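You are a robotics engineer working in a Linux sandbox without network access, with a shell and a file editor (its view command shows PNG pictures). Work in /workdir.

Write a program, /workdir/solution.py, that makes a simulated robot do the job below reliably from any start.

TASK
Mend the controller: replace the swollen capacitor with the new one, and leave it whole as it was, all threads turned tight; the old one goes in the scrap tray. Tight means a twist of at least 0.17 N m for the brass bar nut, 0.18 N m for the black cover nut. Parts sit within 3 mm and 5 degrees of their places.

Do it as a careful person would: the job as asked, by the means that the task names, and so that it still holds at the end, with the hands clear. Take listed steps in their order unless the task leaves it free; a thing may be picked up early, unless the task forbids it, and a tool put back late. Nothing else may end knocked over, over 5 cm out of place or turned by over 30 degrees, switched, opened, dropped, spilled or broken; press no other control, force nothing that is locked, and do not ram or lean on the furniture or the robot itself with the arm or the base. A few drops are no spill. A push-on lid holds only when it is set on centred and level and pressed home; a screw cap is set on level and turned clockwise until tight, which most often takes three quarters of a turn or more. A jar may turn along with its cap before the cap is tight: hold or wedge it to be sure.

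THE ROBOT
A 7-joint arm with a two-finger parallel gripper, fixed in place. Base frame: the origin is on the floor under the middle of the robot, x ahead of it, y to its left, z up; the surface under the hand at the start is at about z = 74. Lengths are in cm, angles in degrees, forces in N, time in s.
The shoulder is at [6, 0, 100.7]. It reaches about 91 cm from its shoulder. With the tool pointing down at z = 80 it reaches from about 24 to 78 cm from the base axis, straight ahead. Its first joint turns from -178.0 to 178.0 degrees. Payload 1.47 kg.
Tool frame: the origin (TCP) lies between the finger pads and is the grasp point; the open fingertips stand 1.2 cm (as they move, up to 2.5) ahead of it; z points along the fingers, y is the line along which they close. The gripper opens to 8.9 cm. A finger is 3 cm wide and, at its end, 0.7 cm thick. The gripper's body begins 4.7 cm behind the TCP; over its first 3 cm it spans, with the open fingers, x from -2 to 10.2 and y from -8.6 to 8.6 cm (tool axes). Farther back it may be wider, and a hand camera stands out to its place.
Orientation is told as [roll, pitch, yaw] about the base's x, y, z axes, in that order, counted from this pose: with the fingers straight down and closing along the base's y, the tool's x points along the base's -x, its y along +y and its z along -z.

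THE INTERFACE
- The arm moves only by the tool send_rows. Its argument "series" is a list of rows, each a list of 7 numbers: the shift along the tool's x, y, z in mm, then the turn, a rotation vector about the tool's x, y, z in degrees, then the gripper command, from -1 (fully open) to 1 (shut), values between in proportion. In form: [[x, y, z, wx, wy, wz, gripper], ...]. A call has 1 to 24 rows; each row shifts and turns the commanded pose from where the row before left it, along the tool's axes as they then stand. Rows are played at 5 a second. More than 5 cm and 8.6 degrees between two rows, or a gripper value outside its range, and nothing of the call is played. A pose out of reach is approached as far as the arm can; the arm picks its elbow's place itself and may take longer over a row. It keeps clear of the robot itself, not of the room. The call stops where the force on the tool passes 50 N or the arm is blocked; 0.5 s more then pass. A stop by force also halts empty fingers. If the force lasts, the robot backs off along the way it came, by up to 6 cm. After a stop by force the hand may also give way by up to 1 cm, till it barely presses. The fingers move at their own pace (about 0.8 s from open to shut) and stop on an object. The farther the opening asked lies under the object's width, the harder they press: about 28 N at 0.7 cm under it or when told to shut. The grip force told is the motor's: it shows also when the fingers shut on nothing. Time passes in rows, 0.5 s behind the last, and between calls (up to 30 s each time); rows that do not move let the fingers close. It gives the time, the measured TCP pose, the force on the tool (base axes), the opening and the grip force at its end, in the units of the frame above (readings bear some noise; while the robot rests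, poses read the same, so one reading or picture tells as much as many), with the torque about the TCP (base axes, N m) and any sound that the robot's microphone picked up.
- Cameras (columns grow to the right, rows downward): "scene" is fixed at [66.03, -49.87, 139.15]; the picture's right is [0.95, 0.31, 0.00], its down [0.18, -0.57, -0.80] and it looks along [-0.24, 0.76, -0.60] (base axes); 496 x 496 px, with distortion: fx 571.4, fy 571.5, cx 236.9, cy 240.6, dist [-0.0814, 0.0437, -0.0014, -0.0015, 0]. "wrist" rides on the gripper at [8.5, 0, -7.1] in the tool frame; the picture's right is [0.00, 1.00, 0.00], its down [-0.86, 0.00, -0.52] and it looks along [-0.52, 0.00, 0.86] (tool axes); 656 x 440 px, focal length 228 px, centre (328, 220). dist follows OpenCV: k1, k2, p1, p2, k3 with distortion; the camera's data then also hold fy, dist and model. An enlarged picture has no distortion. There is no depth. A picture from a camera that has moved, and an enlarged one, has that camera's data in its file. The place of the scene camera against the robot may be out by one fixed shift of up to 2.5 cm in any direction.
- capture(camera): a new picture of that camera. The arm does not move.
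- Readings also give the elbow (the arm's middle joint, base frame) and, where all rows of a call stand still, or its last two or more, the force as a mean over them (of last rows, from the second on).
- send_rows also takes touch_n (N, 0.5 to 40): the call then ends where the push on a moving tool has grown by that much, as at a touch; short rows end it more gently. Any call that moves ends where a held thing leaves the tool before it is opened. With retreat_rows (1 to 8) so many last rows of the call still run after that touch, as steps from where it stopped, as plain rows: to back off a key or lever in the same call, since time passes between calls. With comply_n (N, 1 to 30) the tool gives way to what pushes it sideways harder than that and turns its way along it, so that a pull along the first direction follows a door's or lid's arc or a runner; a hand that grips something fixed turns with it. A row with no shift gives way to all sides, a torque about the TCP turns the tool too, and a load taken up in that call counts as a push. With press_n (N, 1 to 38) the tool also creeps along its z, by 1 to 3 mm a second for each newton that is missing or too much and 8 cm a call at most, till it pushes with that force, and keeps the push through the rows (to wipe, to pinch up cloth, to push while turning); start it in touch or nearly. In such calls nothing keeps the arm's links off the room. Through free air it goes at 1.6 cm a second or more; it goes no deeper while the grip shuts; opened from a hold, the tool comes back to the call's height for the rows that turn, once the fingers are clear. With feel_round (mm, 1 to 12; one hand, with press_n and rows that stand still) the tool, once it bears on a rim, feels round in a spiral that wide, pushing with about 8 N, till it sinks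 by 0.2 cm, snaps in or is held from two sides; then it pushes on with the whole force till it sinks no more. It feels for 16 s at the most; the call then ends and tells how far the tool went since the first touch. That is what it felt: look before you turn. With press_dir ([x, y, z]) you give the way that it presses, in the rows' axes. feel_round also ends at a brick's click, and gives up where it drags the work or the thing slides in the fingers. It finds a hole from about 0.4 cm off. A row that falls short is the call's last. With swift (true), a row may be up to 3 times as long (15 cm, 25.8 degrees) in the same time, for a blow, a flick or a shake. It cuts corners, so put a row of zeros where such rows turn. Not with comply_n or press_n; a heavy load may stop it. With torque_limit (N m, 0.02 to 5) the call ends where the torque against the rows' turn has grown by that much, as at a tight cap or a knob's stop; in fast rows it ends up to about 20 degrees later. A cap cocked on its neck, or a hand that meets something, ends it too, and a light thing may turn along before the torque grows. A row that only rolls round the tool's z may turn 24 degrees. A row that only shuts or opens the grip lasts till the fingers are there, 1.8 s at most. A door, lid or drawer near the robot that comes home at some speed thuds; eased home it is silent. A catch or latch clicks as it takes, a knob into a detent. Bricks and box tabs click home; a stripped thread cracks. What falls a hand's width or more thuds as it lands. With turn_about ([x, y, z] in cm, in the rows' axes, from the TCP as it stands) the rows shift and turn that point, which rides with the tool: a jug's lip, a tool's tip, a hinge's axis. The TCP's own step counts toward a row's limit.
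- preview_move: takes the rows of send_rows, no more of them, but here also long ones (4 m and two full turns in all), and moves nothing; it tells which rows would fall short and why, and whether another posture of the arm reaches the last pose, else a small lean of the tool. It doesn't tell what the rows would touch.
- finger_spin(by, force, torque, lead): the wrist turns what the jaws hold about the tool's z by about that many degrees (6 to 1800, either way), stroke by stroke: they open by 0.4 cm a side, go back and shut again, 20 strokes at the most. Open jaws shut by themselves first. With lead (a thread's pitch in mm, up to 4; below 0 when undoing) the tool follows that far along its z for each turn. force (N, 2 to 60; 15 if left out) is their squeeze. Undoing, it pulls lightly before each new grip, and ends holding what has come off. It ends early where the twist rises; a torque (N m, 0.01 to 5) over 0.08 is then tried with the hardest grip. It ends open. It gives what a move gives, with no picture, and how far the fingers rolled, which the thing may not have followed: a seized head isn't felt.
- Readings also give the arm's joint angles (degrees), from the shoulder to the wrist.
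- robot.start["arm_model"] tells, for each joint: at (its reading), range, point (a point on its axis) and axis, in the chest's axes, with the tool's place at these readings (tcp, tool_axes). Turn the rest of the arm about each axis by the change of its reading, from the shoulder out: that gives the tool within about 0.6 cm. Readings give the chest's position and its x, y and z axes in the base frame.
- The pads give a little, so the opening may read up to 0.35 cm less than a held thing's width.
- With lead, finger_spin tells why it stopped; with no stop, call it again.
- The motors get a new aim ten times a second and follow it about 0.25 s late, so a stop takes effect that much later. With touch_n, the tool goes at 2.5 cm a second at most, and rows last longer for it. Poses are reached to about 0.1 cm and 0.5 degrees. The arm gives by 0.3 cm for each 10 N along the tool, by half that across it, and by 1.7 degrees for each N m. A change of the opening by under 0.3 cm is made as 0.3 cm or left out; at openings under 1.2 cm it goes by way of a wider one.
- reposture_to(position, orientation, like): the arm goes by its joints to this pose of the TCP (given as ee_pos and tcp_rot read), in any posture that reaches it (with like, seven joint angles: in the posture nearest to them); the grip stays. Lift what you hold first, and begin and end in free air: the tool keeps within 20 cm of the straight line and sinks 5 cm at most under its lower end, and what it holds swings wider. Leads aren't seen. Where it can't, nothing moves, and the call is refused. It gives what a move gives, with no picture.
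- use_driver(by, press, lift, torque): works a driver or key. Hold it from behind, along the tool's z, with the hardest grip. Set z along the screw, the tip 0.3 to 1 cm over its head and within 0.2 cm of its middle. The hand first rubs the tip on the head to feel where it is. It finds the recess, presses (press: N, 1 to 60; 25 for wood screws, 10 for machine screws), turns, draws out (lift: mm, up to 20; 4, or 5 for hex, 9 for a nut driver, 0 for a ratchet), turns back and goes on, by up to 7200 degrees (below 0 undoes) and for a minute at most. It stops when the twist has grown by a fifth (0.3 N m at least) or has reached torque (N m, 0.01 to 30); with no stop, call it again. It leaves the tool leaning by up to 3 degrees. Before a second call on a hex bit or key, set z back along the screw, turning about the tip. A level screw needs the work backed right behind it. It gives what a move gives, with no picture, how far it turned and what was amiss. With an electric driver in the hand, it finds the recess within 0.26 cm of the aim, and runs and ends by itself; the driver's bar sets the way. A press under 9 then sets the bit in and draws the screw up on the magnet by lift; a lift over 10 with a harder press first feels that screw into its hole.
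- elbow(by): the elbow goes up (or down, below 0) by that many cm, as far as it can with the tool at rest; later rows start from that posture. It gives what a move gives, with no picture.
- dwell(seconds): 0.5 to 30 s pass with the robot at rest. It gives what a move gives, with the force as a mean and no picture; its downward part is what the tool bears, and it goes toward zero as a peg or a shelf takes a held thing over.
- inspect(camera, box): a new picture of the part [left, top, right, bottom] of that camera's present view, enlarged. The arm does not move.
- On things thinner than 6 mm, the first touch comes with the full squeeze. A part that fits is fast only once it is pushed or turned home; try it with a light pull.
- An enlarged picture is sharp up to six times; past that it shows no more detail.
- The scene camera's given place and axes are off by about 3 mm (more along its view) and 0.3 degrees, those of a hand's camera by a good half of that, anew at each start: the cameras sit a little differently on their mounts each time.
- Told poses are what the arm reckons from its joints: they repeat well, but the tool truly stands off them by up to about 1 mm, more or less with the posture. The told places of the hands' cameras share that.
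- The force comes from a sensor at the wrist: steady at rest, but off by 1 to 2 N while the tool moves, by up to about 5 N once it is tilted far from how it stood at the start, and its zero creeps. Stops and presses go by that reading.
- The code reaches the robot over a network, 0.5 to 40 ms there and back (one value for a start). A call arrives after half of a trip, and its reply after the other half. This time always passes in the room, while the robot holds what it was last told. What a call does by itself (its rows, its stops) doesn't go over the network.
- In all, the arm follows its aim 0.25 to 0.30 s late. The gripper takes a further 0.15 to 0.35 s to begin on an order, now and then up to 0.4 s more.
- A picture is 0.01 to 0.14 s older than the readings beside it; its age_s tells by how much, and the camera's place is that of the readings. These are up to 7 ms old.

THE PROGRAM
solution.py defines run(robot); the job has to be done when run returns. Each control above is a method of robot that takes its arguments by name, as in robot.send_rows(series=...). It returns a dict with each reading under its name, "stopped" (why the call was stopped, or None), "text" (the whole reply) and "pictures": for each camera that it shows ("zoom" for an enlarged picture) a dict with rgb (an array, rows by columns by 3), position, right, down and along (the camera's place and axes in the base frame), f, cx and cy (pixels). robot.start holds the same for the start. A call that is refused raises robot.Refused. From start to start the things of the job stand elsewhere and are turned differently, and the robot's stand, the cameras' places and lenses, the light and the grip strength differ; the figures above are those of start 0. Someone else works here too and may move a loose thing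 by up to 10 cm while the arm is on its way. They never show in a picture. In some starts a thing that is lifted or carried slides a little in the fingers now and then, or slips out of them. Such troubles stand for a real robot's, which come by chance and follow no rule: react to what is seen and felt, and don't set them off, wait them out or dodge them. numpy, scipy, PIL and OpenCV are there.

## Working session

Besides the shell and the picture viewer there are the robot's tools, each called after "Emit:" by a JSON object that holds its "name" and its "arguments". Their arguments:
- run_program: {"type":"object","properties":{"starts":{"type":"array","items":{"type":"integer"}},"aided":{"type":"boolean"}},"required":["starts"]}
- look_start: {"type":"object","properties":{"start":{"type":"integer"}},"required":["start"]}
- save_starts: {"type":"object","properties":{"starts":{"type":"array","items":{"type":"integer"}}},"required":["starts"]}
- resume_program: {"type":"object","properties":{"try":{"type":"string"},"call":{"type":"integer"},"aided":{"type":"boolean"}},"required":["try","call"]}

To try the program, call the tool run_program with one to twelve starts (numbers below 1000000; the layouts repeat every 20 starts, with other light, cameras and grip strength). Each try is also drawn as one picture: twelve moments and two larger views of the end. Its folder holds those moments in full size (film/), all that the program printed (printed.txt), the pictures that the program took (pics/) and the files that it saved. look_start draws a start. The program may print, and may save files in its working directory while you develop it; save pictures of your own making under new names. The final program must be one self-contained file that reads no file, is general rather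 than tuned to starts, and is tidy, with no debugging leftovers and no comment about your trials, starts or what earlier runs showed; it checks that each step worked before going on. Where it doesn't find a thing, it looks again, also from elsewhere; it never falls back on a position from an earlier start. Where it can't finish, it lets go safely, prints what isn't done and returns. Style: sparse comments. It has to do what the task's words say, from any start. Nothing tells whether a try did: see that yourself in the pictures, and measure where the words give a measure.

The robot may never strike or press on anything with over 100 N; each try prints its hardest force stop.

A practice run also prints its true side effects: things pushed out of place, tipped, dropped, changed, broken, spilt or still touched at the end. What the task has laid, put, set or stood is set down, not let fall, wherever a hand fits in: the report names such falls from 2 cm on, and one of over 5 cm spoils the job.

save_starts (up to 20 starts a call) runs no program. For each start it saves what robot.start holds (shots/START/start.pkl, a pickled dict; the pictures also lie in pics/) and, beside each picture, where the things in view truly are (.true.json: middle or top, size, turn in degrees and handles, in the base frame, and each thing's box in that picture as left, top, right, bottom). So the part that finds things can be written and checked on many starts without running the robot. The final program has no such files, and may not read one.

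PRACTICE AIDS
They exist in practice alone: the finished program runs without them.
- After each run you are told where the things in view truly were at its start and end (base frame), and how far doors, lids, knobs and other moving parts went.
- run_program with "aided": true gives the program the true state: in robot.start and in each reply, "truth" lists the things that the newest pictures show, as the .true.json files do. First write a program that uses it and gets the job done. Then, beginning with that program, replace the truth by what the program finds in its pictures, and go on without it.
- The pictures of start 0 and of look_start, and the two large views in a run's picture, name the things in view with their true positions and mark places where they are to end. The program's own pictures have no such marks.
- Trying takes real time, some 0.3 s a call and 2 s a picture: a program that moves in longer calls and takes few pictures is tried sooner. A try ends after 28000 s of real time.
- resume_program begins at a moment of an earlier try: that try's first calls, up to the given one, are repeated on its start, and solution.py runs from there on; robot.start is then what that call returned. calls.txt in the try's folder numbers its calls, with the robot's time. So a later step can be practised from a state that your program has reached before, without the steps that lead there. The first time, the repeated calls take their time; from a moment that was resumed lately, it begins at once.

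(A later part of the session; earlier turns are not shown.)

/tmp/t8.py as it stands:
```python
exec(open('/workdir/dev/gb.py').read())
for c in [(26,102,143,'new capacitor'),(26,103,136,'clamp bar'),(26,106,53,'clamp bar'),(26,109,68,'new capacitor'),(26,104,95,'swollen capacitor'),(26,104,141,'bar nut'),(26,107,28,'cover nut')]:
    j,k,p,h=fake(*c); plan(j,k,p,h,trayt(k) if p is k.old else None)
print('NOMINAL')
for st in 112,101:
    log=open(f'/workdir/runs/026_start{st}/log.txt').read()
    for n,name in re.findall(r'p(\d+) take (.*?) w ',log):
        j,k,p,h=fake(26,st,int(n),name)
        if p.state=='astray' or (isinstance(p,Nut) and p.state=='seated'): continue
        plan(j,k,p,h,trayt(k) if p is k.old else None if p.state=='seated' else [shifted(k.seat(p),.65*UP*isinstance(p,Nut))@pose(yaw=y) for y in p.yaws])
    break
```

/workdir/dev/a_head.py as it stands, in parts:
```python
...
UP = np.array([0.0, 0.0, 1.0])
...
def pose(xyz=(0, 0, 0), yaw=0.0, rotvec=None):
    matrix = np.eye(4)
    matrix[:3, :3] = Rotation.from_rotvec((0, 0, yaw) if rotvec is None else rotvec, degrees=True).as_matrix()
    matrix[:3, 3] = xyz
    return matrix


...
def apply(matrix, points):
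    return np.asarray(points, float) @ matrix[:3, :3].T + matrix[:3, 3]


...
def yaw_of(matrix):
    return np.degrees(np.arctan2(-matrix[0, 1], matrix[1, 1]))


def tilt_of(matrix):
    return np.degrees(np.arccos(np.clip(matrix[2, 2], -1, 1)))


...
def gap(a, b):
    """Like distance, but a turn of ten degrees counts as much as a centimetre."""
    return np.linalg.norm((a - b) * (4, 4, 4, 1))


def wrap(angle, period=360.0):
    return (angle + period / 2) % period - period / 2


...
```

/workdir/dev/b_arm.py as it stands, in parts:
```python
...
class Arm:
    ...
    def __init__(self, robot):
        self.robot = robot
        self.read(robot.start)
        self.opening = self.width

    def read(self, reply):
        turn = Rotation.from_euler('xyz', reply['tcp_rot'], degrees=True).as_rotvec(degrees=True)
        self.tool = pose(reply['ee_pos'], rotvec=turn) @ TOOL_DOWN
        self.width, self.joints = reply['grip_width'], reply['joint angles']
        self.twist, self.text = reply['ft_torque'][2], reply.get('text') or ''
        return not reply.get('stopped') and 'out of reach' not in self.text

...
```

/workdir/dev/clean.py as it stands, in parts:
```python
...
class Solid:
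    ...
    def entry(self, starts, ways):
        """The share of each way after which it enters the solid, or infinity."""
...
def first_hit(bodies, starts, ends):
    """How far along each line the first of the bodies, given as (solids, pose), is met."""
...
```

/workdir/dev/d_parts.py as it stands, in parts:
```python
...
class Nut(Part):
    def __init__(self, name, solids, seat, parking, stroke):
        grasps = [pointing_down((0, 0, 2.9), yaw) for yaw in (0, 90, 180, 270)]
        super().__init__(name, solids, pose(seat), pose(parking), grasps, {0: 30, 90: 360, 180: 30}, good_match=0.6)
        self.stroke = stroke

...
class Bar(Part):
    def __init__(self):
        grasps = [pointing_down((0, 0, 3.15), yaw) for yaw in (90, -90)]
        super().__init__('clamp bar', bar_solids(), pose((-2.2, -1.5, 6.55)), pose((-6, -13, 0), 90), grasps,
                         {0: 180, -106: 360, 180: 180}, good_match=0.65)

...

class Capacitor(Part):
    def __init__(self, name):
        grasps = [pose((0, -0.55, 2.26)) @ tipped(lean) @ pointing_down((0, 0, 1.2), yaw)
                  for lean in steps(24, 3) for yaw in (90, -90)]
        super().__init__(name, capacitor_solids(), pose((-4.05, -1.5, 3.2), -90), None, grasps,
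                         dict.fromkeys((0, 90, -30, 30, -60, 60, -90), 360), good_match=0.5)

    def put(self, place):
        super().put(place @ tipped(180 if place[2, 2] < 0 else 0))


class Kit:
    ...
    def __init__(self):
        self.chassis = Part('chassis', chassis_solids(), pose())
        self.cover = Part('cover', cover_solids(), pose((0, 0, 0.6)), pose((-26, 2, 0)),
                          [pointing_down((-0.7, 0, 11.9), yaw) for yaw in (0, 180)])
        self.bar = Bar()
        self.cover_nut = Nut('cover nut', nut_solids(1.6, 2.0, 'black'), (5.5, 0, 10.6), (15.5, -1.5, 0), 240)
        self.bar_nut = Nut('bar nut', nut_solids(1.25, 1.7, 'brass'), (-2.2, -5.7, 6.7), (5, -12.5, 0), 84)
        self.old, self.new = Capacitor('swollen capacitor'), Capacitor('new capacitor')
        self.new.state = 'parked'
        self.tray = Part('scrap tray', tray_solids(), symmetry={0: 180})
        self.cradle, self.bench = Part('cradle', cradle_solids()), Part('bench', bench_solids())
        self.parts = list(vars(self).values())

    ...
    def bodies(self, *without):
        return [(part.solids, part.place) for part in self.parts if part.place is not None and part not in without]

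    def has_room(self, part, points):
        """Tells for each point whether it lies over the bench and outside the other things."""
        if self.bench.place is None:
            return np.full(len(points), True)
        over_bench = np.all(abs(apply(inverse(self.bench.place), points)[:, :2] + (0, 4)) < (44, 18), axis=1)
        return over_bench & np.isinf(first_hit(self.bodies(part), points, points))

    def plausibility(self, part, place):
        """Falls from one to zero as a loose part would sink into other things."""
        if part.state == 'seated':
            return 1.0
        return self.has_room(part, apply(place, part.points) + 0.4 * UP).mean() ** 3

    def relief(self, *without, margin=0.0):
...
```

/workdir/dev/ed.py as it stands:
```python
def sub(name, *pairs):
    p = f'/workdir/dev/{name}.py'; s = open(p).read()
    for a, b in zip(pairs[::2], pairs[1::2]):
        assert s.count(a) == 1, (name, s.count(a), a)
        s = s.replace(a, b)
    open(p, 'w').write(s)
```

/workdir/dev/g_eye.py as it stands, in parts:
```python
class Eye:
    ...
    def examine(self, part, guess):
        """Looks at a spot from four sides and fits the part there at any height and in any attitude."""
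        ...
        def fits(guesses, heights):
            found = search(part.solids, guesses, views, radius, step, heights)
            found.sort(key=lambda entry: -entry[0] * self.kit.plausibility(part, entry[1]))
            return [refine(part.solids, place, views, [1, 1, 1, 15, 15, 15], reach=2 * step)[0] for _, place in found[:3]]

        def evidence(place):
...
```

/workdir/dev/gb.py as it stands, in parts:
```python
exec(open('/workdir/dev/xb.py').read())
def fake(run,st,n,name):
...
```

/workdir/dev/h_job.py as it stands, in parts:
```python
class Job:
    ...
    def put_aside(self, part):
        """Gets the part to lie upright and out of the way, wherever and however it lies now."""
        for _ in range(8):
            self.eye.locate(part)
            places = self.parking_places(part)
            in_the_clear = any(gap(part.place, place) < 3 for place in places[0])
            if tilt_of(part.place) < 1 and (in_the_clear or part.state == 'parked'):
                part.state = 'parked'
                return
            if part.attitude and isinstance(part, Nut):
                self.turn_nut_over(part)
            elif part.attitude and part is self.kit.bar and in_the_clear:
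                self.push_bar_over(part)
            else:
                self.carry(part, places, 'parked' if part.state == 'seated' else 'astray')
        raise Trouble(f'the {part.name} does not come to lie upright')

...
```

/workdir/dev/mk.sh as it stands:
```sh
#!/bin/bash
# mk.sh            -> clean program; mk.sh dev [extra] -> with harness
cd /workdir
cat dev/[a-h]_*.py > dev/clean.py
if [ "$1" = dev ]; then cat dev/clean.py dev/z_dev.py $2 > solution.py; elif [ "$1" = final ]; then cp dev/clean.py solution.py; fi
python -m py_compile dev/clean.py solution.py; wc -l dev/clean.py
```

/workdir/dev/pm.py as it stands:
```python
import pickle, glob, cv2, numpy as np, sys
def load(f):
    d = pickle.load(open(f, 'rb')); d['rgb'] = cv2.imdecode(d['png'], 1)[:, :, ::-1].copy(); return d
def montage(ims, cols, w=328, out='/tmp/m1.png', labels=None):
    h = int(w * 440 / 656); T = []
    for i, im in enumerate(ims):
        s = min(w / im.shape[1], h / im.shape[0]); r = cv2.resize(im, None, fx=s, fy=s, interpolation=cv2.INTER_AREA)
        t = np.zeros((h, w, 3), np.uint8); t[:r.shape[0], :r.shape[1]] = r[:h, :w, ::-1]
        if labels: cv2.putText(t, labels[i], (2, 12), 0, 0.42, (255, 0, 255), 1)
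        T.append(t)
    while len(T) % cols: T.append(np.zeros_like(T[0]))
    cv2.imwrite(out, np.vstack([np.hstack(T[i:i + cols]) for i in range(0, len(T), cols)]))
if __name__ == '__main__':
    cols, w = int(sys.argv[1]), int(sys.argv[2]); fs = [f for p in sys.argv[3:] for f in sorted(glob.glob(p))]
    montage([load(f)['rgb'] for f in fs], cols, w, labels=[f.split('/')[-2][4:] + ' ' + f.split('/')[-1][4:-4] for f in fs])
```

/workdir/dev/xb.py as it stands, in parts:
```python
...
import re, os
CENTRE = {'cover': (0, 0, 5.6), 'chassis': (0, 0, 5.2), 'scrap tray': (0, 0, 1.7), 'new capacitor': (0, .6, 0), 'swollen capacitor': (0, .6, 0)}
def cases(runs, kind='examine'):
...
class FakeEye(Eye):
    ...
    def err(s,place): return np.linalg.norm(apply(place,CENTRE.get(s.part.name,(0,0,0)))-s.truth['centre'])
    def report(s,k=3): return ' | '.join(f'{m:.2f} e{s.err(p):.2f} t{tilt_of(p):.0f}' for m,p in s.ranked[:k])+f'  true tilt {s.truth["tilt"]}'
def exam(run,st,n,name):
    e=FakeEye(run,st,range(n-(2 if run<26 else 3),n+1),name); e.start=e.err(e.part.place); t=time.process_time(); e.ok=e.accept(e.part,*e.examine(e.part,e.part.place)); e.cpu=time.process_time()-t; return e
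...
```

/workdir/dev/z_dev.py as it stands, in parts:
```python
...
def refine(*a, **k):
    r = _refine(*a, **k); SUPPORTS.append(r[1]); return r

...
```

```bash
cd /workdir && export OMP_NUM_THREADS=1; cat > /tmp/e.py <<'E'
exec(open('dev/ed.py').read())
sub('d_parts', "pose((-6, -13, 0), 90)", "pose((-6, -14, 0), 90)")
sub('h_job', "gap(part.place, place) < 3", "gap(part.place, place) < 2")
E
python /tmp/e.py && dev/mk.sh; cat > /tmp/t10.py <<'E'
exec(open('/workdir/dev/xb.py').read())
O,N='swollen capacitor','new capacitor'
C=[(27,102,230,'cover nut'),(27,104,44,'cover nut'),(27,104,158,O),(27,104,150,O),(27,104,262,'cover'),(27,104,268,'cover'),(27,106,82,O),(27,106,86,O),(27,110,58,N),(27,110,62,N),(27,110,66,N),(27,110,83,N),(27,114,68,N),(27,114,72,N),(27,107,125,'clamp bar'),(27,107,139,'clamp bar'),(27,107,145,'clamp bar'),(27,107,72,N),(27,110,50,O),(27,103,31,'cover'),(27,104,227,'bar nut')]
for c in C[int(sys.argv[1])::2]:
    e=exam(*c[:4]); print(*c,f'start {e.start:.1f} ->',e.ok,e.report(),f'pl {e.kit.plausibility(e.part,e.ranked[0][1]):.2f} {e.cpu:.0f}s',flush=True)
E
python /tmp/t10.py 0 > /tmp/x0.txt 2>&1 & python /tmp/t10.py 1 > /tmp/x1.txt 2>&1; wait; cat /tmp/x0.txt /tmp/x1.txt | sort
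```

```text
1167 dev/clean.py
27 102 230 cover nut start 0.2 -> True 0.65 e0.20 t180  true tilt 180 pl 1.00 20s
27 103 31 cover start 1.2 -> True 0.91 e0.07 t6  true tilt 7 pl 1.00 9s
27 104 150 swollen capacitor start 2.5 -> True 0.74 e0.23 t110  true tilt 110 pl 1.00 39s
27 104 158 swollen capacitor start 4.7 -> False 0.39 e4.06 t103  true tilt 110 pl 0.96 37s
27 104 227 bar nut start 6.6 -> False 0.39 e10.00 t68  true tilt 90 pl 1.00 19s
27 104 262 cover start 2.0 -> True 0.88 e0.19 t12  true tilt 12 pl 1.00 11s
27 104 268 cover start 2.1 -> True 0.88 e0.20 t12  true tilt 12 pl 1.00 10s
27 104 44 cover nut start 0.1 -> True 0.66 e0.28 t179  true tilt 180 pl 1.00 21s
27 106 82 swollen capacitor start 4.7 -> False 0.35 e1.22 t62  true tilt 59 pl 0.90 38s
27 106 86 swollen capacitor start 2.4 -> False 0.35 e4.79 t174  true tilt 59 pl 1.00 38s
27 107 125 clamp bar start 1.2 -> False 0.34 e0.89 t128  true tilt 147 pl 1.00 14s
27 107 139 clamp bar start 0.3 -> True 0.83 e0.37 t108  true tilt 107 pl 1.00 14s
27 107 145 clamp bar start 0.9 -> True 0.68 e1.34 t88  true tilt 107 pl 1.00 14s
27 107 72 new capacitor start 1.2 -> True 0.78 e1.25 t155  true tilt 77 pl 1.00 39s
27 110 50 swollen capacitor start 1.2 -> True 0.66 e1.20 t101  true tilt 90 pl 1.00 34s
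27 110 58 new capacitor start 8.1 -> False 0.22 e6.48 t135  true tilt 13 pl 0.94 39s
27 110 62 new capacitor start 5.0 -> True 0.62 e1.50 t93  true tilt 13 pl 0.98 38s
27 110 66 new capacitor start 1.8 -> True 0.89 e1.38 t101  true tilt 13 pl 0.98 37s
27 110 83 new capacitor start 3.3 -> True 0.87 e1.36 t102  true tilt 13 pl 0.98 36s
27 114 68 new capacitor start 3.9 -> False 0.38 e2.93 t174  true tilt 40 pl 1.00 39s
27 114 72 new capacitor start 6.1 -> True 0.90 e1.37 t117  true tilt 40 pl 1.00 37s
```

```bash
cd /workdir && export OMP_NUM_THREADS=1; cat > /tmp/t11.py <<'E'
exec(open('/workdir/dev/xb.py').read())
O,N='swollen capacitor','new capacitor'
_search=search
def search(solids,guesses,views,radius,step,heights=(0,)):
    r=_search(solids,guesses,views,radius,step,heights)
    c=E.kit.chassis.place
    print('  n',len(guesses),' | '.join(f'{m:.2f} pl{E.kit.plausibility(E.part,p):.2f} e{E.err(p):.1f} y{wrap(yaw_of(p)-yaw_of(c)):.0f} p{np.degrees(np.arcsin(p[2,1])):.0f} t{tilt_of(p):.0f}' for m,p in r[:6]))
    return r
for run,st,n,name in [[(27,107,125,'clamp bar'),(27,107,145,'clamp bar')],[(27,106,86,O)]][int(sys.argv[1])]:
    print(run,st,n)
    E=FakeEye(run,st,range(n-3,n+1),name); E.examine(E.part,E.part.place)
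E
python /tmp/t11.py 0 > /tmp/x0.txt 2>&1 & python /tmp/t11.py 1 > /tmp/x1.txt 2>&1; wait; cat /tmp/x0.txt /tmp/x1.txt; python dev/rv.py 27 107:122,123,124,125 106:83,84,85,86
```

```text
27 107 125
  n 15 0.50 pl0.35 e1.0 y168 p0 t0 | 0.48 pl0.37 e0.7 y-180 p0 t0 | 0.42 pl0.60 e1.7 y155 p0 t0 | 0.37 pl0.10 e4.1 y93 p0 t0 | 0.37 pl0.16 e2.6 y118 p0 t0 | 0.36 pl0.48 e1.8 y81 p0 t0
  n 29 0.42 pl0.58 e3.1 y-68 p0 t106 | 0.41 pl0.35 e3.5 y-5 p0 t106 | 0.41 pl0.80 e2.3 y93 p0 t106 | 0.40 pl0.31 e2.3 y-93 p0 t106 | 0.40 pl0.06 e3.8 y68 p0 t106 | 0.40 pl0.34 e1.7 y-18 p0 t106
  n 312 0.55 pl0.29 e1.7 y157 p-53 t55 | 0.52 pl0.18 e1.9 y157 p-53 t125 | 0.51 pl0.24 e1.9 y157 p-53 t65 | 0.51 pl0.09 e3.0 y157 p-83 t96 | 0.50 pl0.48 e1.5 y157 p-38 t78 | 0.50 pl0.36 e1.7 y157 p-23 t153
  n 1 0.29 pl0.34 e1.5 y157 p-8 t17
  n 1 0.14 pl0.48 e3.0 y94 p5 t105
  n 1 0.28 pl0.89 e0.7 y161 p-42 t105
  n 1 0.23 pl1.00 e3.8 y156 p-23 t108
  n 1 0.22 pl0.57 e1.0 y96 p-30 t78
  n 24 0.56 pl0.68 e0.7 y-19 p42 t55 | 0.54 pl0.87 e0.4 y161 p-42 t138 | 0.54 pl0.98 e0.7 y-19 p42 t125 | 0.53 pl0.53 e1.0 y-19 p42 t83 | 0.53 pl0.50 e1.8 y-19 p42 t135 | 0.53 pl0.90 e0.7 y-19 p42 t97
  n 1 0.28 pl0.89 e0.7 y161 p-42 t105
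  n 1 0.34 pl1.00 e0.9 y-10 p38 t128
  n 1 0.30 pl0.90 e0.6 y161 p-42 t104
  n 1 0.31 pl0.89 e0.9 y-16 p42 t97
  n 1 0.34 pl1.00 e0.9 y-10 p38 t128
27 107 145
  n 15 0.63 pl0.78 e0.4 y93 p0 t0 | 0.56 pl0.43 e0.1 y81 p0 t0 | 0.37 pl0.26 e0.7 y105 p0 t0 | 0.35 pl0.19 e0.5 y68 p0 t0 | 0.28 pl0.23 e0.1 y118 p0 t0 | 0.25 pl0.10 e1.1 y168 p0 t0
  n 29 0.83 pl0.60 e0.2 y93 p0 t106 | 0.59 pl0.65 e0.2 y81 p0 t106 | 0.55 pl0.94 e0.6 y-93 p0 t106 | 0.43 pl0.50 e0.6 y-80 p0 t106 | 0.41 pl0.33 e0.6 y-105 p0 t106 | 0.36 pl0.19 e0.6 y-117 p0 t106
  n 312 0.93 pl0.66 e0.4 y90 p3 t105 | 0.88 pl0.49 e0.4 y90 p-12 t105 | 0.85 pl0.58 e0.1 y-90 p0 t90 | 0.82 pl0.35 e0.1 y-90 p-15 t90 | 0.81 pl0.32 e0.4 y90 p18 t105 | 0.80 pl0.36 e0.1 y-90 p15 t90
  n 1 0.56 pl0.49 e0.4 y90 p3 t16
  n 1 0.47 pl1.00 e0.7 y-90 p0 t120
  n 1 0.67 pl1.00 e1.3 y-90 p0 t88
  n 1 0.67 pl1.00 e1.3 y-90 p-0 t88
  n 1 0.91 pl0.73 e0.2 y90 p0 t108
  n 24 0.86 pl0.58 e0.0 y-90 p-0 t92 | 0.80 pl0.58 e0.0 y90 p0 t88 | 0.76 pl0.62 e0.5 y-90 p-0 t122 | 0.76 pl0.62 e0.5 y90 p0 t118 | 0.73 pl1.00 e1.3 y-90 p-0 t88 | 0.72 pl0.12 e1.9 y90 p0 t148
  n 1 0.67 pl1.00 e1.3 y-90 p-0 t88
  n 1 0.67 pl1.00 e1.3 y-90 p0 t88
  n 1 0.68 pl1.00 e1.3 y90 p0 t88
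  n 1 0.43 pl0.69 e0.4 y90 p1 t15
  n 1 0.68 pl1.00 e1.3 y90 p0 t88
27 106 86
  n 30 0.53 pl0.70 e4.8 y96 p0 t0 | 0.53 pl0.69 e4.5 y-84 p0 t0 | 0.52 pl0.99 e3.8 y-96 p0 t0 | 0.52 pl0.99 e4.5 y-180 p0 t0 | 0.51 pl0.84 e3.4 y-168 p0 t0 | 0.50 pl0.99 e4.6 y84 p0 t0
  n 30 0.53 pl0.65 e4.8 y96 p0 t90 | 0.53 pl0.99 e4.5 y-180 p0 t90 | 0.52 pl0.76 e3.9 y-84 p0 t90 | 0.51 pl0.69 e4.8 y108 p0 t90 | 0.51 pl0.76 e4.5 y-96 p0 t90 | 0.50 pl0.99 e4.6 y84 p0 t90
  n 312 0.57 pl0.13 e6.1 y-180 p-83 t93 | 0.55 pl0.18 e5.7 y-180 p-83 t94 | 0.55 pl0.64 e5.2 y-92 p-24 t153 | 0.55 pl0.95 e4.3 y-92 p-9 t164 | 0.55 pl0.65 e4.7 y-92 p-24 t27 | 0.55 pl0.93 e4.4 y-92 p-24 t29
  n 1 0.26 pl0.99 e3.6 y-92 p6 t15
  n 1 0.33 pl0.99 e4.6 y-180 p7 t91
  n 1 0.34 pl1.00 e5.1 y175 p-5 t25
  n 1 0.35 pl0.93 e4.4 y-92 p-15 t156
  n 1 0.35 pl1.00 e5.1 y175 p-5 t153
  n 24 0.54 pl0.97 e3.8 y175 p-5 t116 | 0.54 pl0.90 e3.5 y175 p-5 t6 | 0.53 pl1.00 e5.1 y175 p-5 t174 | 0.53 pl0.97 e3.8 y175 p-5 t64 | 0.53 pl0.92 e3.3 y175 p-5 t86 | 0.53 pl0.97 e3.8 y175 p-5 t153
  n 1 0.35 pl1.00 e5.1 y175 p-5 t153
  n 1 0.35 pl1.00 e4.8 y178 p-2 t174
  n 1 0.34 pl0.97 e3.6 y175 p-4 t117
  n 1 0.34 pl1.00 e4.8 y177 p-3 t29
  n 1 0.35 pl1.00 e4.8 y178 p-2 t174
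```

View /tmp/m1.png

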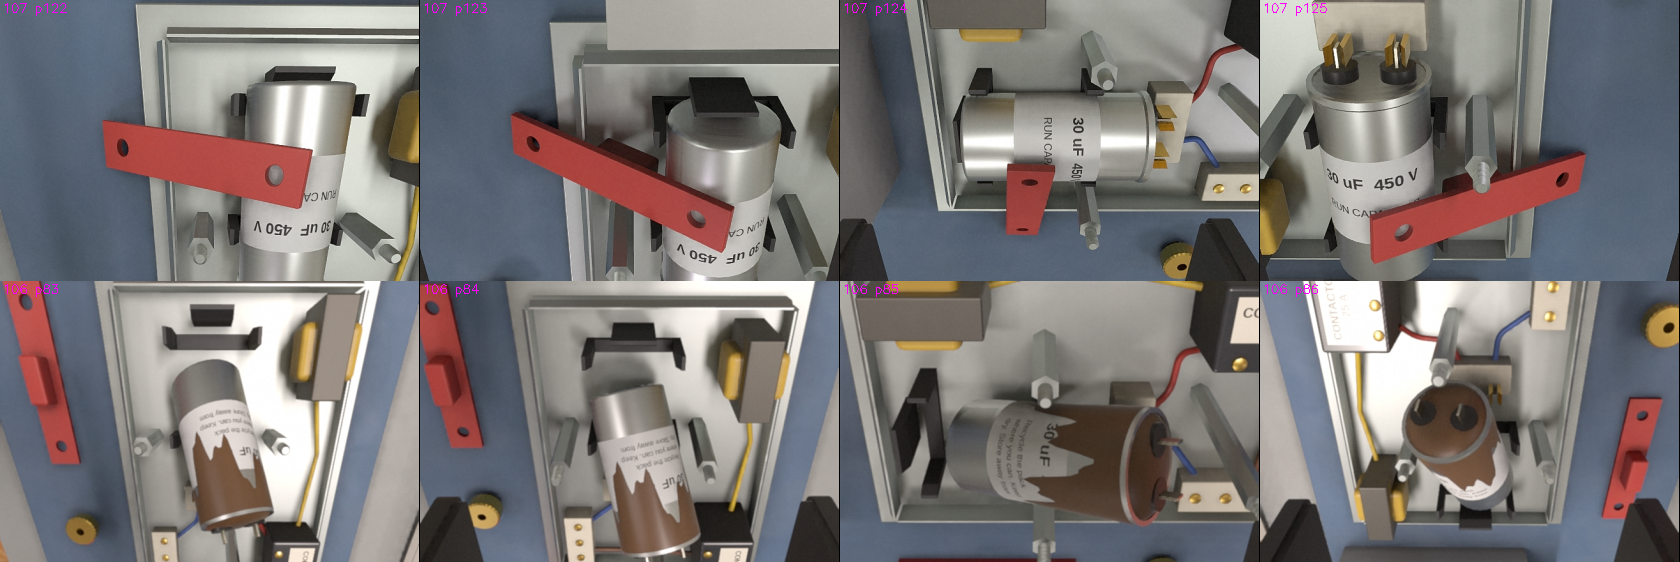

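```bash
cd /workdir && export OMP_NUM_THREADS=1; cat > /tmp/e.py <<'E'
exec(open('dev/ed.py').read())
sub('d_parts', '''        if part.state == 'seated':
            return 1.0
        return self.has_room(part, apply(place, part.points) + 0.4 * UP).mean() ** 3
''', '''        points = apply(place, part.points) + 0.4 * UP
        return 1.0 if part.state == 'seated' else np.isinf(first_hit(self.bodies(part), points, points)).mean() ** 3
''')
sub('g_eye', '''            found.sort(key=lambda entry: -entry[0] * self.kit.plausibility(part, entry[1]))
            return [refine(part.solids, place, views, [1, 1, 1, 15, 15, 15], reach=2 * step)[0] for _, place in found[:3]]
''', '''            found[3:] = sorted(found[3:], key=lambda entry: -entry[0] * self.kit.plausibility(part, entry[1]))
            return [refine(part.solids, place, views, [1, 1, 1, 15, 15, 15], reach=2 * step)[0] for _, place in found[:6]]
''')
E
python /tmp/e.py && dev/mk.sh; python /tmp/t10.py 0 > /tmp/x0.txt 2>&1 & python /tmp/t10.py 1 > /tmp/x1.txt 2>&1; wait; cat /tmp/x0.txt /tmp/x1.txt | sort
```

```text
1166 dev/clean.py
27 102 230 cover nut start 0.2 -> True 0.62 e0.20 t180  true tilt 180 pl 1.00 21s
27 103 31 cover start 1.2 -> True 0.91 e0.07 t6  true tilt 7 pl 1.00 11s
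27 104 150 swollen capacitor start 2.5 -> True 0.73 e0.22 t152  true tilt 110 pl 1.00 40s
27 104 158 swollen capacitor start 4.7 -> False 0.21 e4.85 t83  true tilt 110 pl 0.75 38s
27 104 227 bar nut start 6.6 -> False 0.38 e6.37 t55  true tilt 90 pl 1.00 17s
27 104 262 cover start 2.0 -> True 0.88 e0.19 t12  true tilt 12 pl 1.00 12s
27 104 268 cover start 2.1 -> True 0.88 e0.20 t12  true tilt 12 pl 1.00 12s
27 104 44 cover nut start 0.1 -> True 0.65 e0.28 t180  true tilt 180 pl 1.00 22s
27 106 82 swollen capacitor start 4.7 -> False 0.33 e1.54 t57  true tilt 59 pl 1.00 38s
27 106 86 swollen capacitor start 2.4 -> True 0.79 e1.15 t80  true tilt 59 pl 1.00 39s
27 107 125 clamp bar start 1.2 -> True 0.94 e0.19 t147  true tilt 147 pl 1.00 13s
27 107 139 clamp bar start 0.3 -> True 0.83 e0.37 t108  true tilt 107 pl 1.00 13s
27 107 145 clamp bar start 0.9 -> True 0.93 e0.23 t108  true tilt 107 pl 1.00 15s
27 107 72 new capacitor start 1.2 -> True 0.79 e1.26 t40  true tilt 77 pl 1.00 41s
27 110 50 swollen capacitor start 1.2 -> True 0.66 e1.20 t101  true tilt 90 pl 1.00 34s
27 110 58 new capacitor start 8.1 -> False 0.21 e7.25 t87  true tilt 13 pl 0.92 38s
27 110 62 new capacitor start 5.0 -> True 0.71 e0.47 t84  true tilt 13 pl 1.00 38s
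27 110 66 new capacitor start 1.8 -> True 0.87 e0.21 t94  true tilt 13 pl 1.00 39s
27 110 83 new capacitor start 3.3 -> True 0.87 e1.36 t95  true tilt 13 pl 0.98 37s
27 114 68 new capacitor start 3.9 -> False 0.40 e3.48 t136  true tilt 40 pl 1.00 39s
27 114 72 new capacitor start 6.1 -> False 0.38 e3.35 t5  true tilt 40 pl 1.00 38s
```

```bash
cd /workdir && cat > dev/st.py <<'E'
import sys,re,glob,collections
D=collections.defaultdict(list)
for r in sys.argv[1:]:
  for f in glob.glob(f'/workdir/runs/{int(r):03d}_start*/log.txt'):
    for l in open(f):
        m=re.search(r'(examine|accept) (.*?) (?:True )?(\d\.\d\d) .*tilt (\d+) \| err \[(.*?)\] .*ttilt (\d+)',l)
        if m:
            e=sum(float(x)**2 for x in m.group(5).split())**.5
            D[m.group(2),m.group(1),'good' if e<(1.5 if 'capac' in m.group(2) else .6) else 'bad'].append(float(m.group(3)))
        m=re.search(r'accept (.*?) False (\d\.\d\d)',l)
        if m: D[m.group(1),'accept','rejected'].append(float(m.group(2)))
for k in sorted(D):
    v=sorted(D[k]); print(*k,len(v), v[:10] if k[2]=='good' else v[::-1][:10])
E
python dev/st.py 26 27
```

```text
bar nut accept good 134 [0.64, 0.65, 0.69, 0.72, 0.72, 0.73, 0.74, 0.74, 0.74, 0.74]
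bar nut accept rejected 5 [0.55, 0.54, 0.53, 0.52, 0.0]
bar nut examine bad 98 [0.57, 0.55, 0.55, 0.54, 0.54, 0.53, 0.53, 0.53, 0.52, 0.47]
bar nut examine good 51 [0.71, 0.72, 0.72, 0.73, 0.73, 0.74, 0.74, 0.74, 0.74, 0.75]
chassis accept good 114 [0.69, 0.71, 0.71, 0.72, 0.72, 0.72, 0.72, 0.72, 0.72, 0.72]
clamp bar accept bad 4 [0.91, 0.91, 0.9, 0.89]
clamp bar accept good 124 [0.8, 0.81, 0.82, 0.83, 0.85, 0.85, 0.85, 0.85, 0.86, 0.86]
clamp bar accept rejected 3 [0.28, 0.24, 0.23]
clamp bar examine bad 25 [0.9, 0.89, 0.28, 0.24, 0.23, 0.21, 0.2, 0.2, 0.2, 0.19]
clamp bar examine good 44 [0.77, 0.77, 0.78, 0.79, 0.79, 0.79, 0.8, 0.81, 0.82, 0.83]
cover accept bad 8 [0.73, 0.73, 0.72, 0.72, 0.72, 0.68, 0.68, 0.68]
cover accept good 127 [0.6, 0.6, 0.61, 0.63, 0.63, 0.64, 0.74, 0.75, 0.76, 0.76]
cover accept rejected 4 [0.0, 0.0, 0.0, 0.0]
cover examine bad 13 [0.73, 0.73, 0.72, 0.72, 0.72, 0.68, 0.68, 0.68, 0.28, 0.28]
cover examine good 35 [0.6, 0.6, 0.61, 0.63, 0.63, 0.64, 0.74, 0.75, 0.76, 0.77]
cover nut accept good 102 [0.7, 0.74, 0.74, 0.75, 0.75, 0.75, 0.75, 0.76, 0.76, 0.77]
cover nut examine bad 21 [0.67, 0.66, 0.24, 0.14, 0.13, 0.12, 0.09, 0.08, 0.04, 0.03]
cover nut examine good 35 [0.66, 0.68, 0.7, 0.74, 0.74, 0.74, 0.75, 0.75, 0.75, 0.75]
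new capacitor accept bad 8 [0.6, 0.57, 0.56, 0.54, 0.52, 0.52, 0.51, 0.51]
new capacitor accept good 104 [0.79, 0.8, 0.8, 0.81, 0.81, 0.81, 0.81, 0.81, 0.82, 0.82]
new capacitor accept rejected 3 [0.49, 0.41, 0.28]
new capacitor examine bad 116 [0.57, 0.55, 0.53, 0.53, 0.52, 0.52, 0.52, 0.52, 0.52, 0.51]
new capacitor examine good 45 [0.79, 0.81, 0.82, 0.82, 0.82, 0.83, 0.83, 0.83, 0.83, 0.83]
scrap tray accept bad 4 [0.81, 0.8, 0.77, 0.75]
scrap tray accept good 24 [0.64, 0.72, 0.77, 0.77, 0.82, 0.82, 0.82, 0.84, 0.85, 0.85]
scrap tray examine good 16 [0.84, 0.85, 0.88, 0.88, 0.88, 0.89, 0.89, 0.89, 0.9, 0.9]
swollen capacitor accept good 43 [0.6, 0.64, 0.64, 0.64, 0.66, 0.67, 0.68, 0.68, 0.69, 0.7]
swollen capacitor examine bad 9 [0.47, 0.47, 0.45, 0.4, 0.33, 0.0, 0.0, 0.0, 0.0]
swollen capacitor examine good 10 [0.61, 0.66, 0.7, 0.7, 0.71, 0.72, 0.72, 0.79, 0.79, 0.8]
```

```bash
cd /workdir && python - <<'E'
import re,glob
for f in sorted(glob.glob('/workdir/runs/02[67]_start*/log.txt')):
    for l in open(f):
        m=re.search(r'(accept) (scrap tray|clamp bar) (?:True )?(\d\.\d\d) .*tilt (\d+) \| err \[(.*?)\] .*ttilt (\d+)',l)
        if m and sum(float(x)**2 for x in m.group(5).split())**.5>.6: print(f[14:26],l.strip()[-170:])
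E
```

```text
026_start101 749 c440 p62 accept scrap tray True 0.75 att 0 at [ 25.24 -10.55   1.74] yaw 179.9 tilt 0 | err [0.79 0.02 0.04] dyaw 0.2 ttilt 0
026_start103 1022 c609 p100 accept scrap tray True 0.77 att 0 at [ 25.41 -10.33   1.7 ] yaw 0.3 tilt 0 | err [ 0.83  0.13 -0.  ] dyaw 0.0 ttilt 0
027_start103 1041 c606 p104 accept scrap tray True 0.80 att 0 at [ 25.34 -10.34   1.73] yaw -0.0 tilt 0 | err [0.8  0.16 0.03] dyaw -0.3 ttilt 0
027_start103 1526 c858 p155 accept clamp bar True 0.89 att 180 at [-5.84 -8.53 -0.05] yaw -90.4 tilt 154 | err [ 0.01  0.74 -1.45] dyaw 0.3 ttilt 27
027_start103 1544 c862 p156 accept clamp bar True 0.91 att 180 at [-5.85 -8.52 -0.05] yaw -90.4 tilt 154 | err [ 0.    0.76 -1.45] dyaw 0.3 ttilt 27
027_start103 1577 c886 p161 accept clamp bar True 0.90 att 180 at [-5.87 -8.53 -0.04] yaw -90.3 tilt 153 | err [-0.01  0.74 -1.44] dyaw -0.6 ttilt 27
027_start103 1594 c890 p162 accept clamp bar True 0.91 att 180 at [-5.87 -8.55 -0.04] yaw -90.3 tilt 153 | err [-0.02  0.73 -1.44] dyaw -0.6 ttilt 27
027_start114 698 c409 p54 accept scrap tray True 0.81 att 0 at [ 25.18 -10.62   1.42] yaw -179.8 tilt 0 | err [ 0.53 -0.2  -0.28] dyaw 0.6 ttilt 0
```

```bash
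cd /workdir && export OMP_NUM_THREADS=1; cat > /tmp/e.py <<'E'
exec(open('dev/ed.py').read())
sub('d_parts', "def __init__(self, name, solids, seat, parking, stroke):", "def __init__(self, name, solids, seat, parking, stroke, good_match):",
"180: 30}, good_match=0.6)", "180: 30}, good_match)",
"class Capacitor(Part):\n    def __init__(self, name):", "class Capacitor(Part):\n    def __init__(self, name, good_match):",
"-90), 360), good_match=0.5)", "-90), 360), good_match)",
"(15.5, -1.5, 0), 240)", "(15.5, -1.5, 0),\n                             stroke=240, good_match=0.5)",
"(5, -12.5, 0), 84)", "(5, -12.5, 0),\n                           stroke=84, good_match=0.6)",
"self.old, self.new = Capacitor('swollen capacitor'), Capacitor('new capacitor')", "self.old = Capacitor('swollen capacitor', good_match=0.5)\n        self.new = Capacitor('new capacitor', good_match=0.6)")
E
python /tmp/e.py && dev/mk.sh dev; python /tmp/t8.py
```

```text
1169 dev/clean.py
new capacitor astray w 4.51 hold [ 0.76 -0.    2.35] 1s
    [15.88  6.73  4.07] yaw -126 tilt 23 pen -0.51 at [-1.5  5.8 -1.7] reach -19.2 j7 3 
    [23.91  4.09  4.52] yaw 0 tilt 19 pen -0.06 at [-1.3 -2.9  0.6] reach -9.4 j7 -131
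clamp bar astray w 2.20 hold [1.3  0.   2.52] 0s
    [-5.76 -7.76  4.5 ] yaw -99 tilt 18 pen -0.16 at [-0.3  1.7  2.2] reach -30.9 j7 18 
    [ -6.6  -14.     3.72] yaw -180 tilt 15 pen -0.72 at [ 3.4 -8.6 -4.7] reach -30.5 j7 101
clamp bar astray w 2.20 hold [1.38 0.   2.81] 0s
    [-5.27 -7.77  4.51] yaw -102 tilt 18 pen -0.13 at [-0.3  1.7  2.2] reach -39.7 j7 6 
    [ -6.6  -14.     4.02] yaw 180 tilt 15 pen -1.02 at [ 3.4 -8.6 -4.7] reach -37.9 j7 85
new capacitor astray w 4.52 hold [-0.7  -0.    2.02] 1s
    [14.47 -4.31  5.61] yaw -111 tilt 6 pen -0.58 at [-0.9  2.8  1.9] reach -23.9 j7 5 
    [21.35  4.58  4.4 ] yaw -0 tilt 16 pen -0.27 at [ 1.6 -2.9  0.9] reach -11.6 j7 -110
swollen capacitor astray w 4.52 hold [0.55 0.   1.2 ] 1s
    [ 3.47 -6.46  5.19] yaw -16 tilt 11 pen -0.42 at [-1.   7.1 -4.7] reach -31.2 j7 -93 
    [ 25.13 -10.65   3.78] yaw 0 tilt 0 pen -1.54 at [-1.3 -2.9  1.9] reach -20.6 j7 -134
bar nut astray w 2.50 hold [0.   0.   1.95] 0s
    [  2.49 -11.39   3.05] yaw -91 tilt 0 pen -0.25 at [ 8.7 -5.2 -4.7] reach -33.5 j7 -19 
    [  5.  -12.5   3.2] yaw 0 tilt 0 pen -1.12 at [-1.3 -1.9  2.2] reach -33.6 j7 -114
cover nut astray w 3.20 hold [-0.36 -0.    3.12] 2s
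    [10.14  2.25 13.82] yaw -101 tilt 5 pen -2.00 at [ 1.6 -2.2  2.1] reach -3.5 j7 -13 
    [16.58 -2.12  3.88] yaw -30 tilt 30 pen -0.39 at [-1.6 -2.9 -0.6] reach -6.5 j7 -91
NOMINAL
cover seated w 1.40 hold [-0.7 -0.  11.9] 0s
    [-0.7 -0.  12.5] yaw 0 tilt 0 pen -2.75 at [ 1.3 -1.2  2.2] reach -9.2 j7 -101 
    [-26.7   2.   11.9] yaw 0 tilt 0 pen -9.75 at [-1.3 -1.3  2.2] reach -6.6 j7 -76
clamp bar seated w 1.20 hold [-0.    0.    2.15] 0s
    [-2.2 -1.5  8.7] yaw -90 tilt 0 pen -0.99 at [-1.3 -1.2  2.2] reach -11.7 j7 -10 
    [ -6.   -14.     3.15] yaw -180 tilt 0 pen -1.00 at [-1.3 -1.2  2.2] reach -25.1 j7 82
swollen capacitor seated w 4.52 hold [-0.55  0.    1.2 ] 0s
    [-4.6 -1.5  4.4] yaw 0 tilt 0 pen -1.40 at [ 1.5  5.4 -1. ] reach -12.5 j7 -97 
    [ 23.98 -10.63   3.72] yaw -0 tilt 0 pen -1.54 at [-1.3 -2.9  1.9] reach -10.3 j7 -126
new capacitor parked w 4.52 hold [-0.55  0.    1.2 ] 0s
    [22.01  4.32  3.68] yaw -0 tilt 6 pen -1.51 at [-1.6 -3.5  1.9] reach -1.0 j7 -118 
    [-4.6  -1.63  4.39] yaw 0 tilt 6 pen -1.61 at [-1.6 -3.5  1.9] reach -15.2 j7 -97
new capacitor parked w 4.52 hold [-0.55  0.    1.2 ] 0s
    [21.87  4.29  3.65] yaw 0 tilt 6 pen -1.49 at [-1.6 -3.5  1.9] reach -1.1 j7 -118 
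    [-4.6  -1.63  4.39] yaw 0 tilt 6 pen -1.61 at [-1.6 -3.5  1.9] reach -15.2 j7 -97
clamp bar parked w 1.20 hold [-0.    0.    2.15] 0s
    [ -6.04 -12.97   3.15] yaw 180 tilt 0 pen -1.00 at [-1.3 -1.2  2.2] reach -24.1 j7 83 
    [-2.2 -1.5  8.7] yaw -90 tilt 0 pen -0.99 at [-1.3 -1.2  2.2] reach -11.7 j7 -10
clamp bar parked w 1.20 hold [0.   0.   2.15] 0s
    [ -5.42 -11.24   3.08] yaw -165 tilt 0 pen -0.93 at [-1.3 -1.2  2.2] reach -22.3 j7 67 
    [-2.2 -1.5  8.7] yaw -90 tilt 0 pen -0.99 at [-1.3 -1.2  2.2] reach -11.7 j7 -10
bar nut parked w 2.50 hold [-0.   -0.    2.05] 0s
    [  4.89 -12.38   2.9 ] yaw 23 tilt 0 pen -0.82 at [-1.3 -1.9  2.2] reach -21.0 j7 -133 
    [-2.2 -5.7  9.4] yaw -0 tilt 0 pen -1.17 at [0.3 3.  0.7] reach -15.7 j7 -100
bar nut parked w 2.50 hold [-0.    0.    2.05] 0s
    [  4.97 -12.49   2.74] yaw 8 tilt 0 pen -0.66 at [-1.3 -1.9  2.2] reach -21.1 j7 -118 
    [-2.2 -5.7  9.4] yaw -60 tilt 0 pen -1.38 at [1.3 1.9 2.2] reach -15.7 j7 -40
cover parked w 1.40 hold [-0.7  0.  11.9] 0s
    [-26.79   2.36  11.9 ] yaw 0 tilt 0 pen -9.75 at [-1.3 -1.3  2.2] reach -6.5 j7 -77 
    [-0.7  0.  12.5] yaw 0 tilt 0 pen -2.75 at [ 1.3 -1.2  2.2] reach -9.4 j7 -101
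cover nut parked w 3.20 hold [0.  0.  1.9] 0s
    [15.59 -1.35  2.9 ] yaw -174 tilt 0 pen -0.61 at [ 1.7  4.5 -0.9] reach -6.8 j7 59 
    [ 5.5   0.   13.15] yaw 0 tilt 0 pen -1.45 at [-1.3 -2.2  2.1] reach -7.8 j7 -106
```

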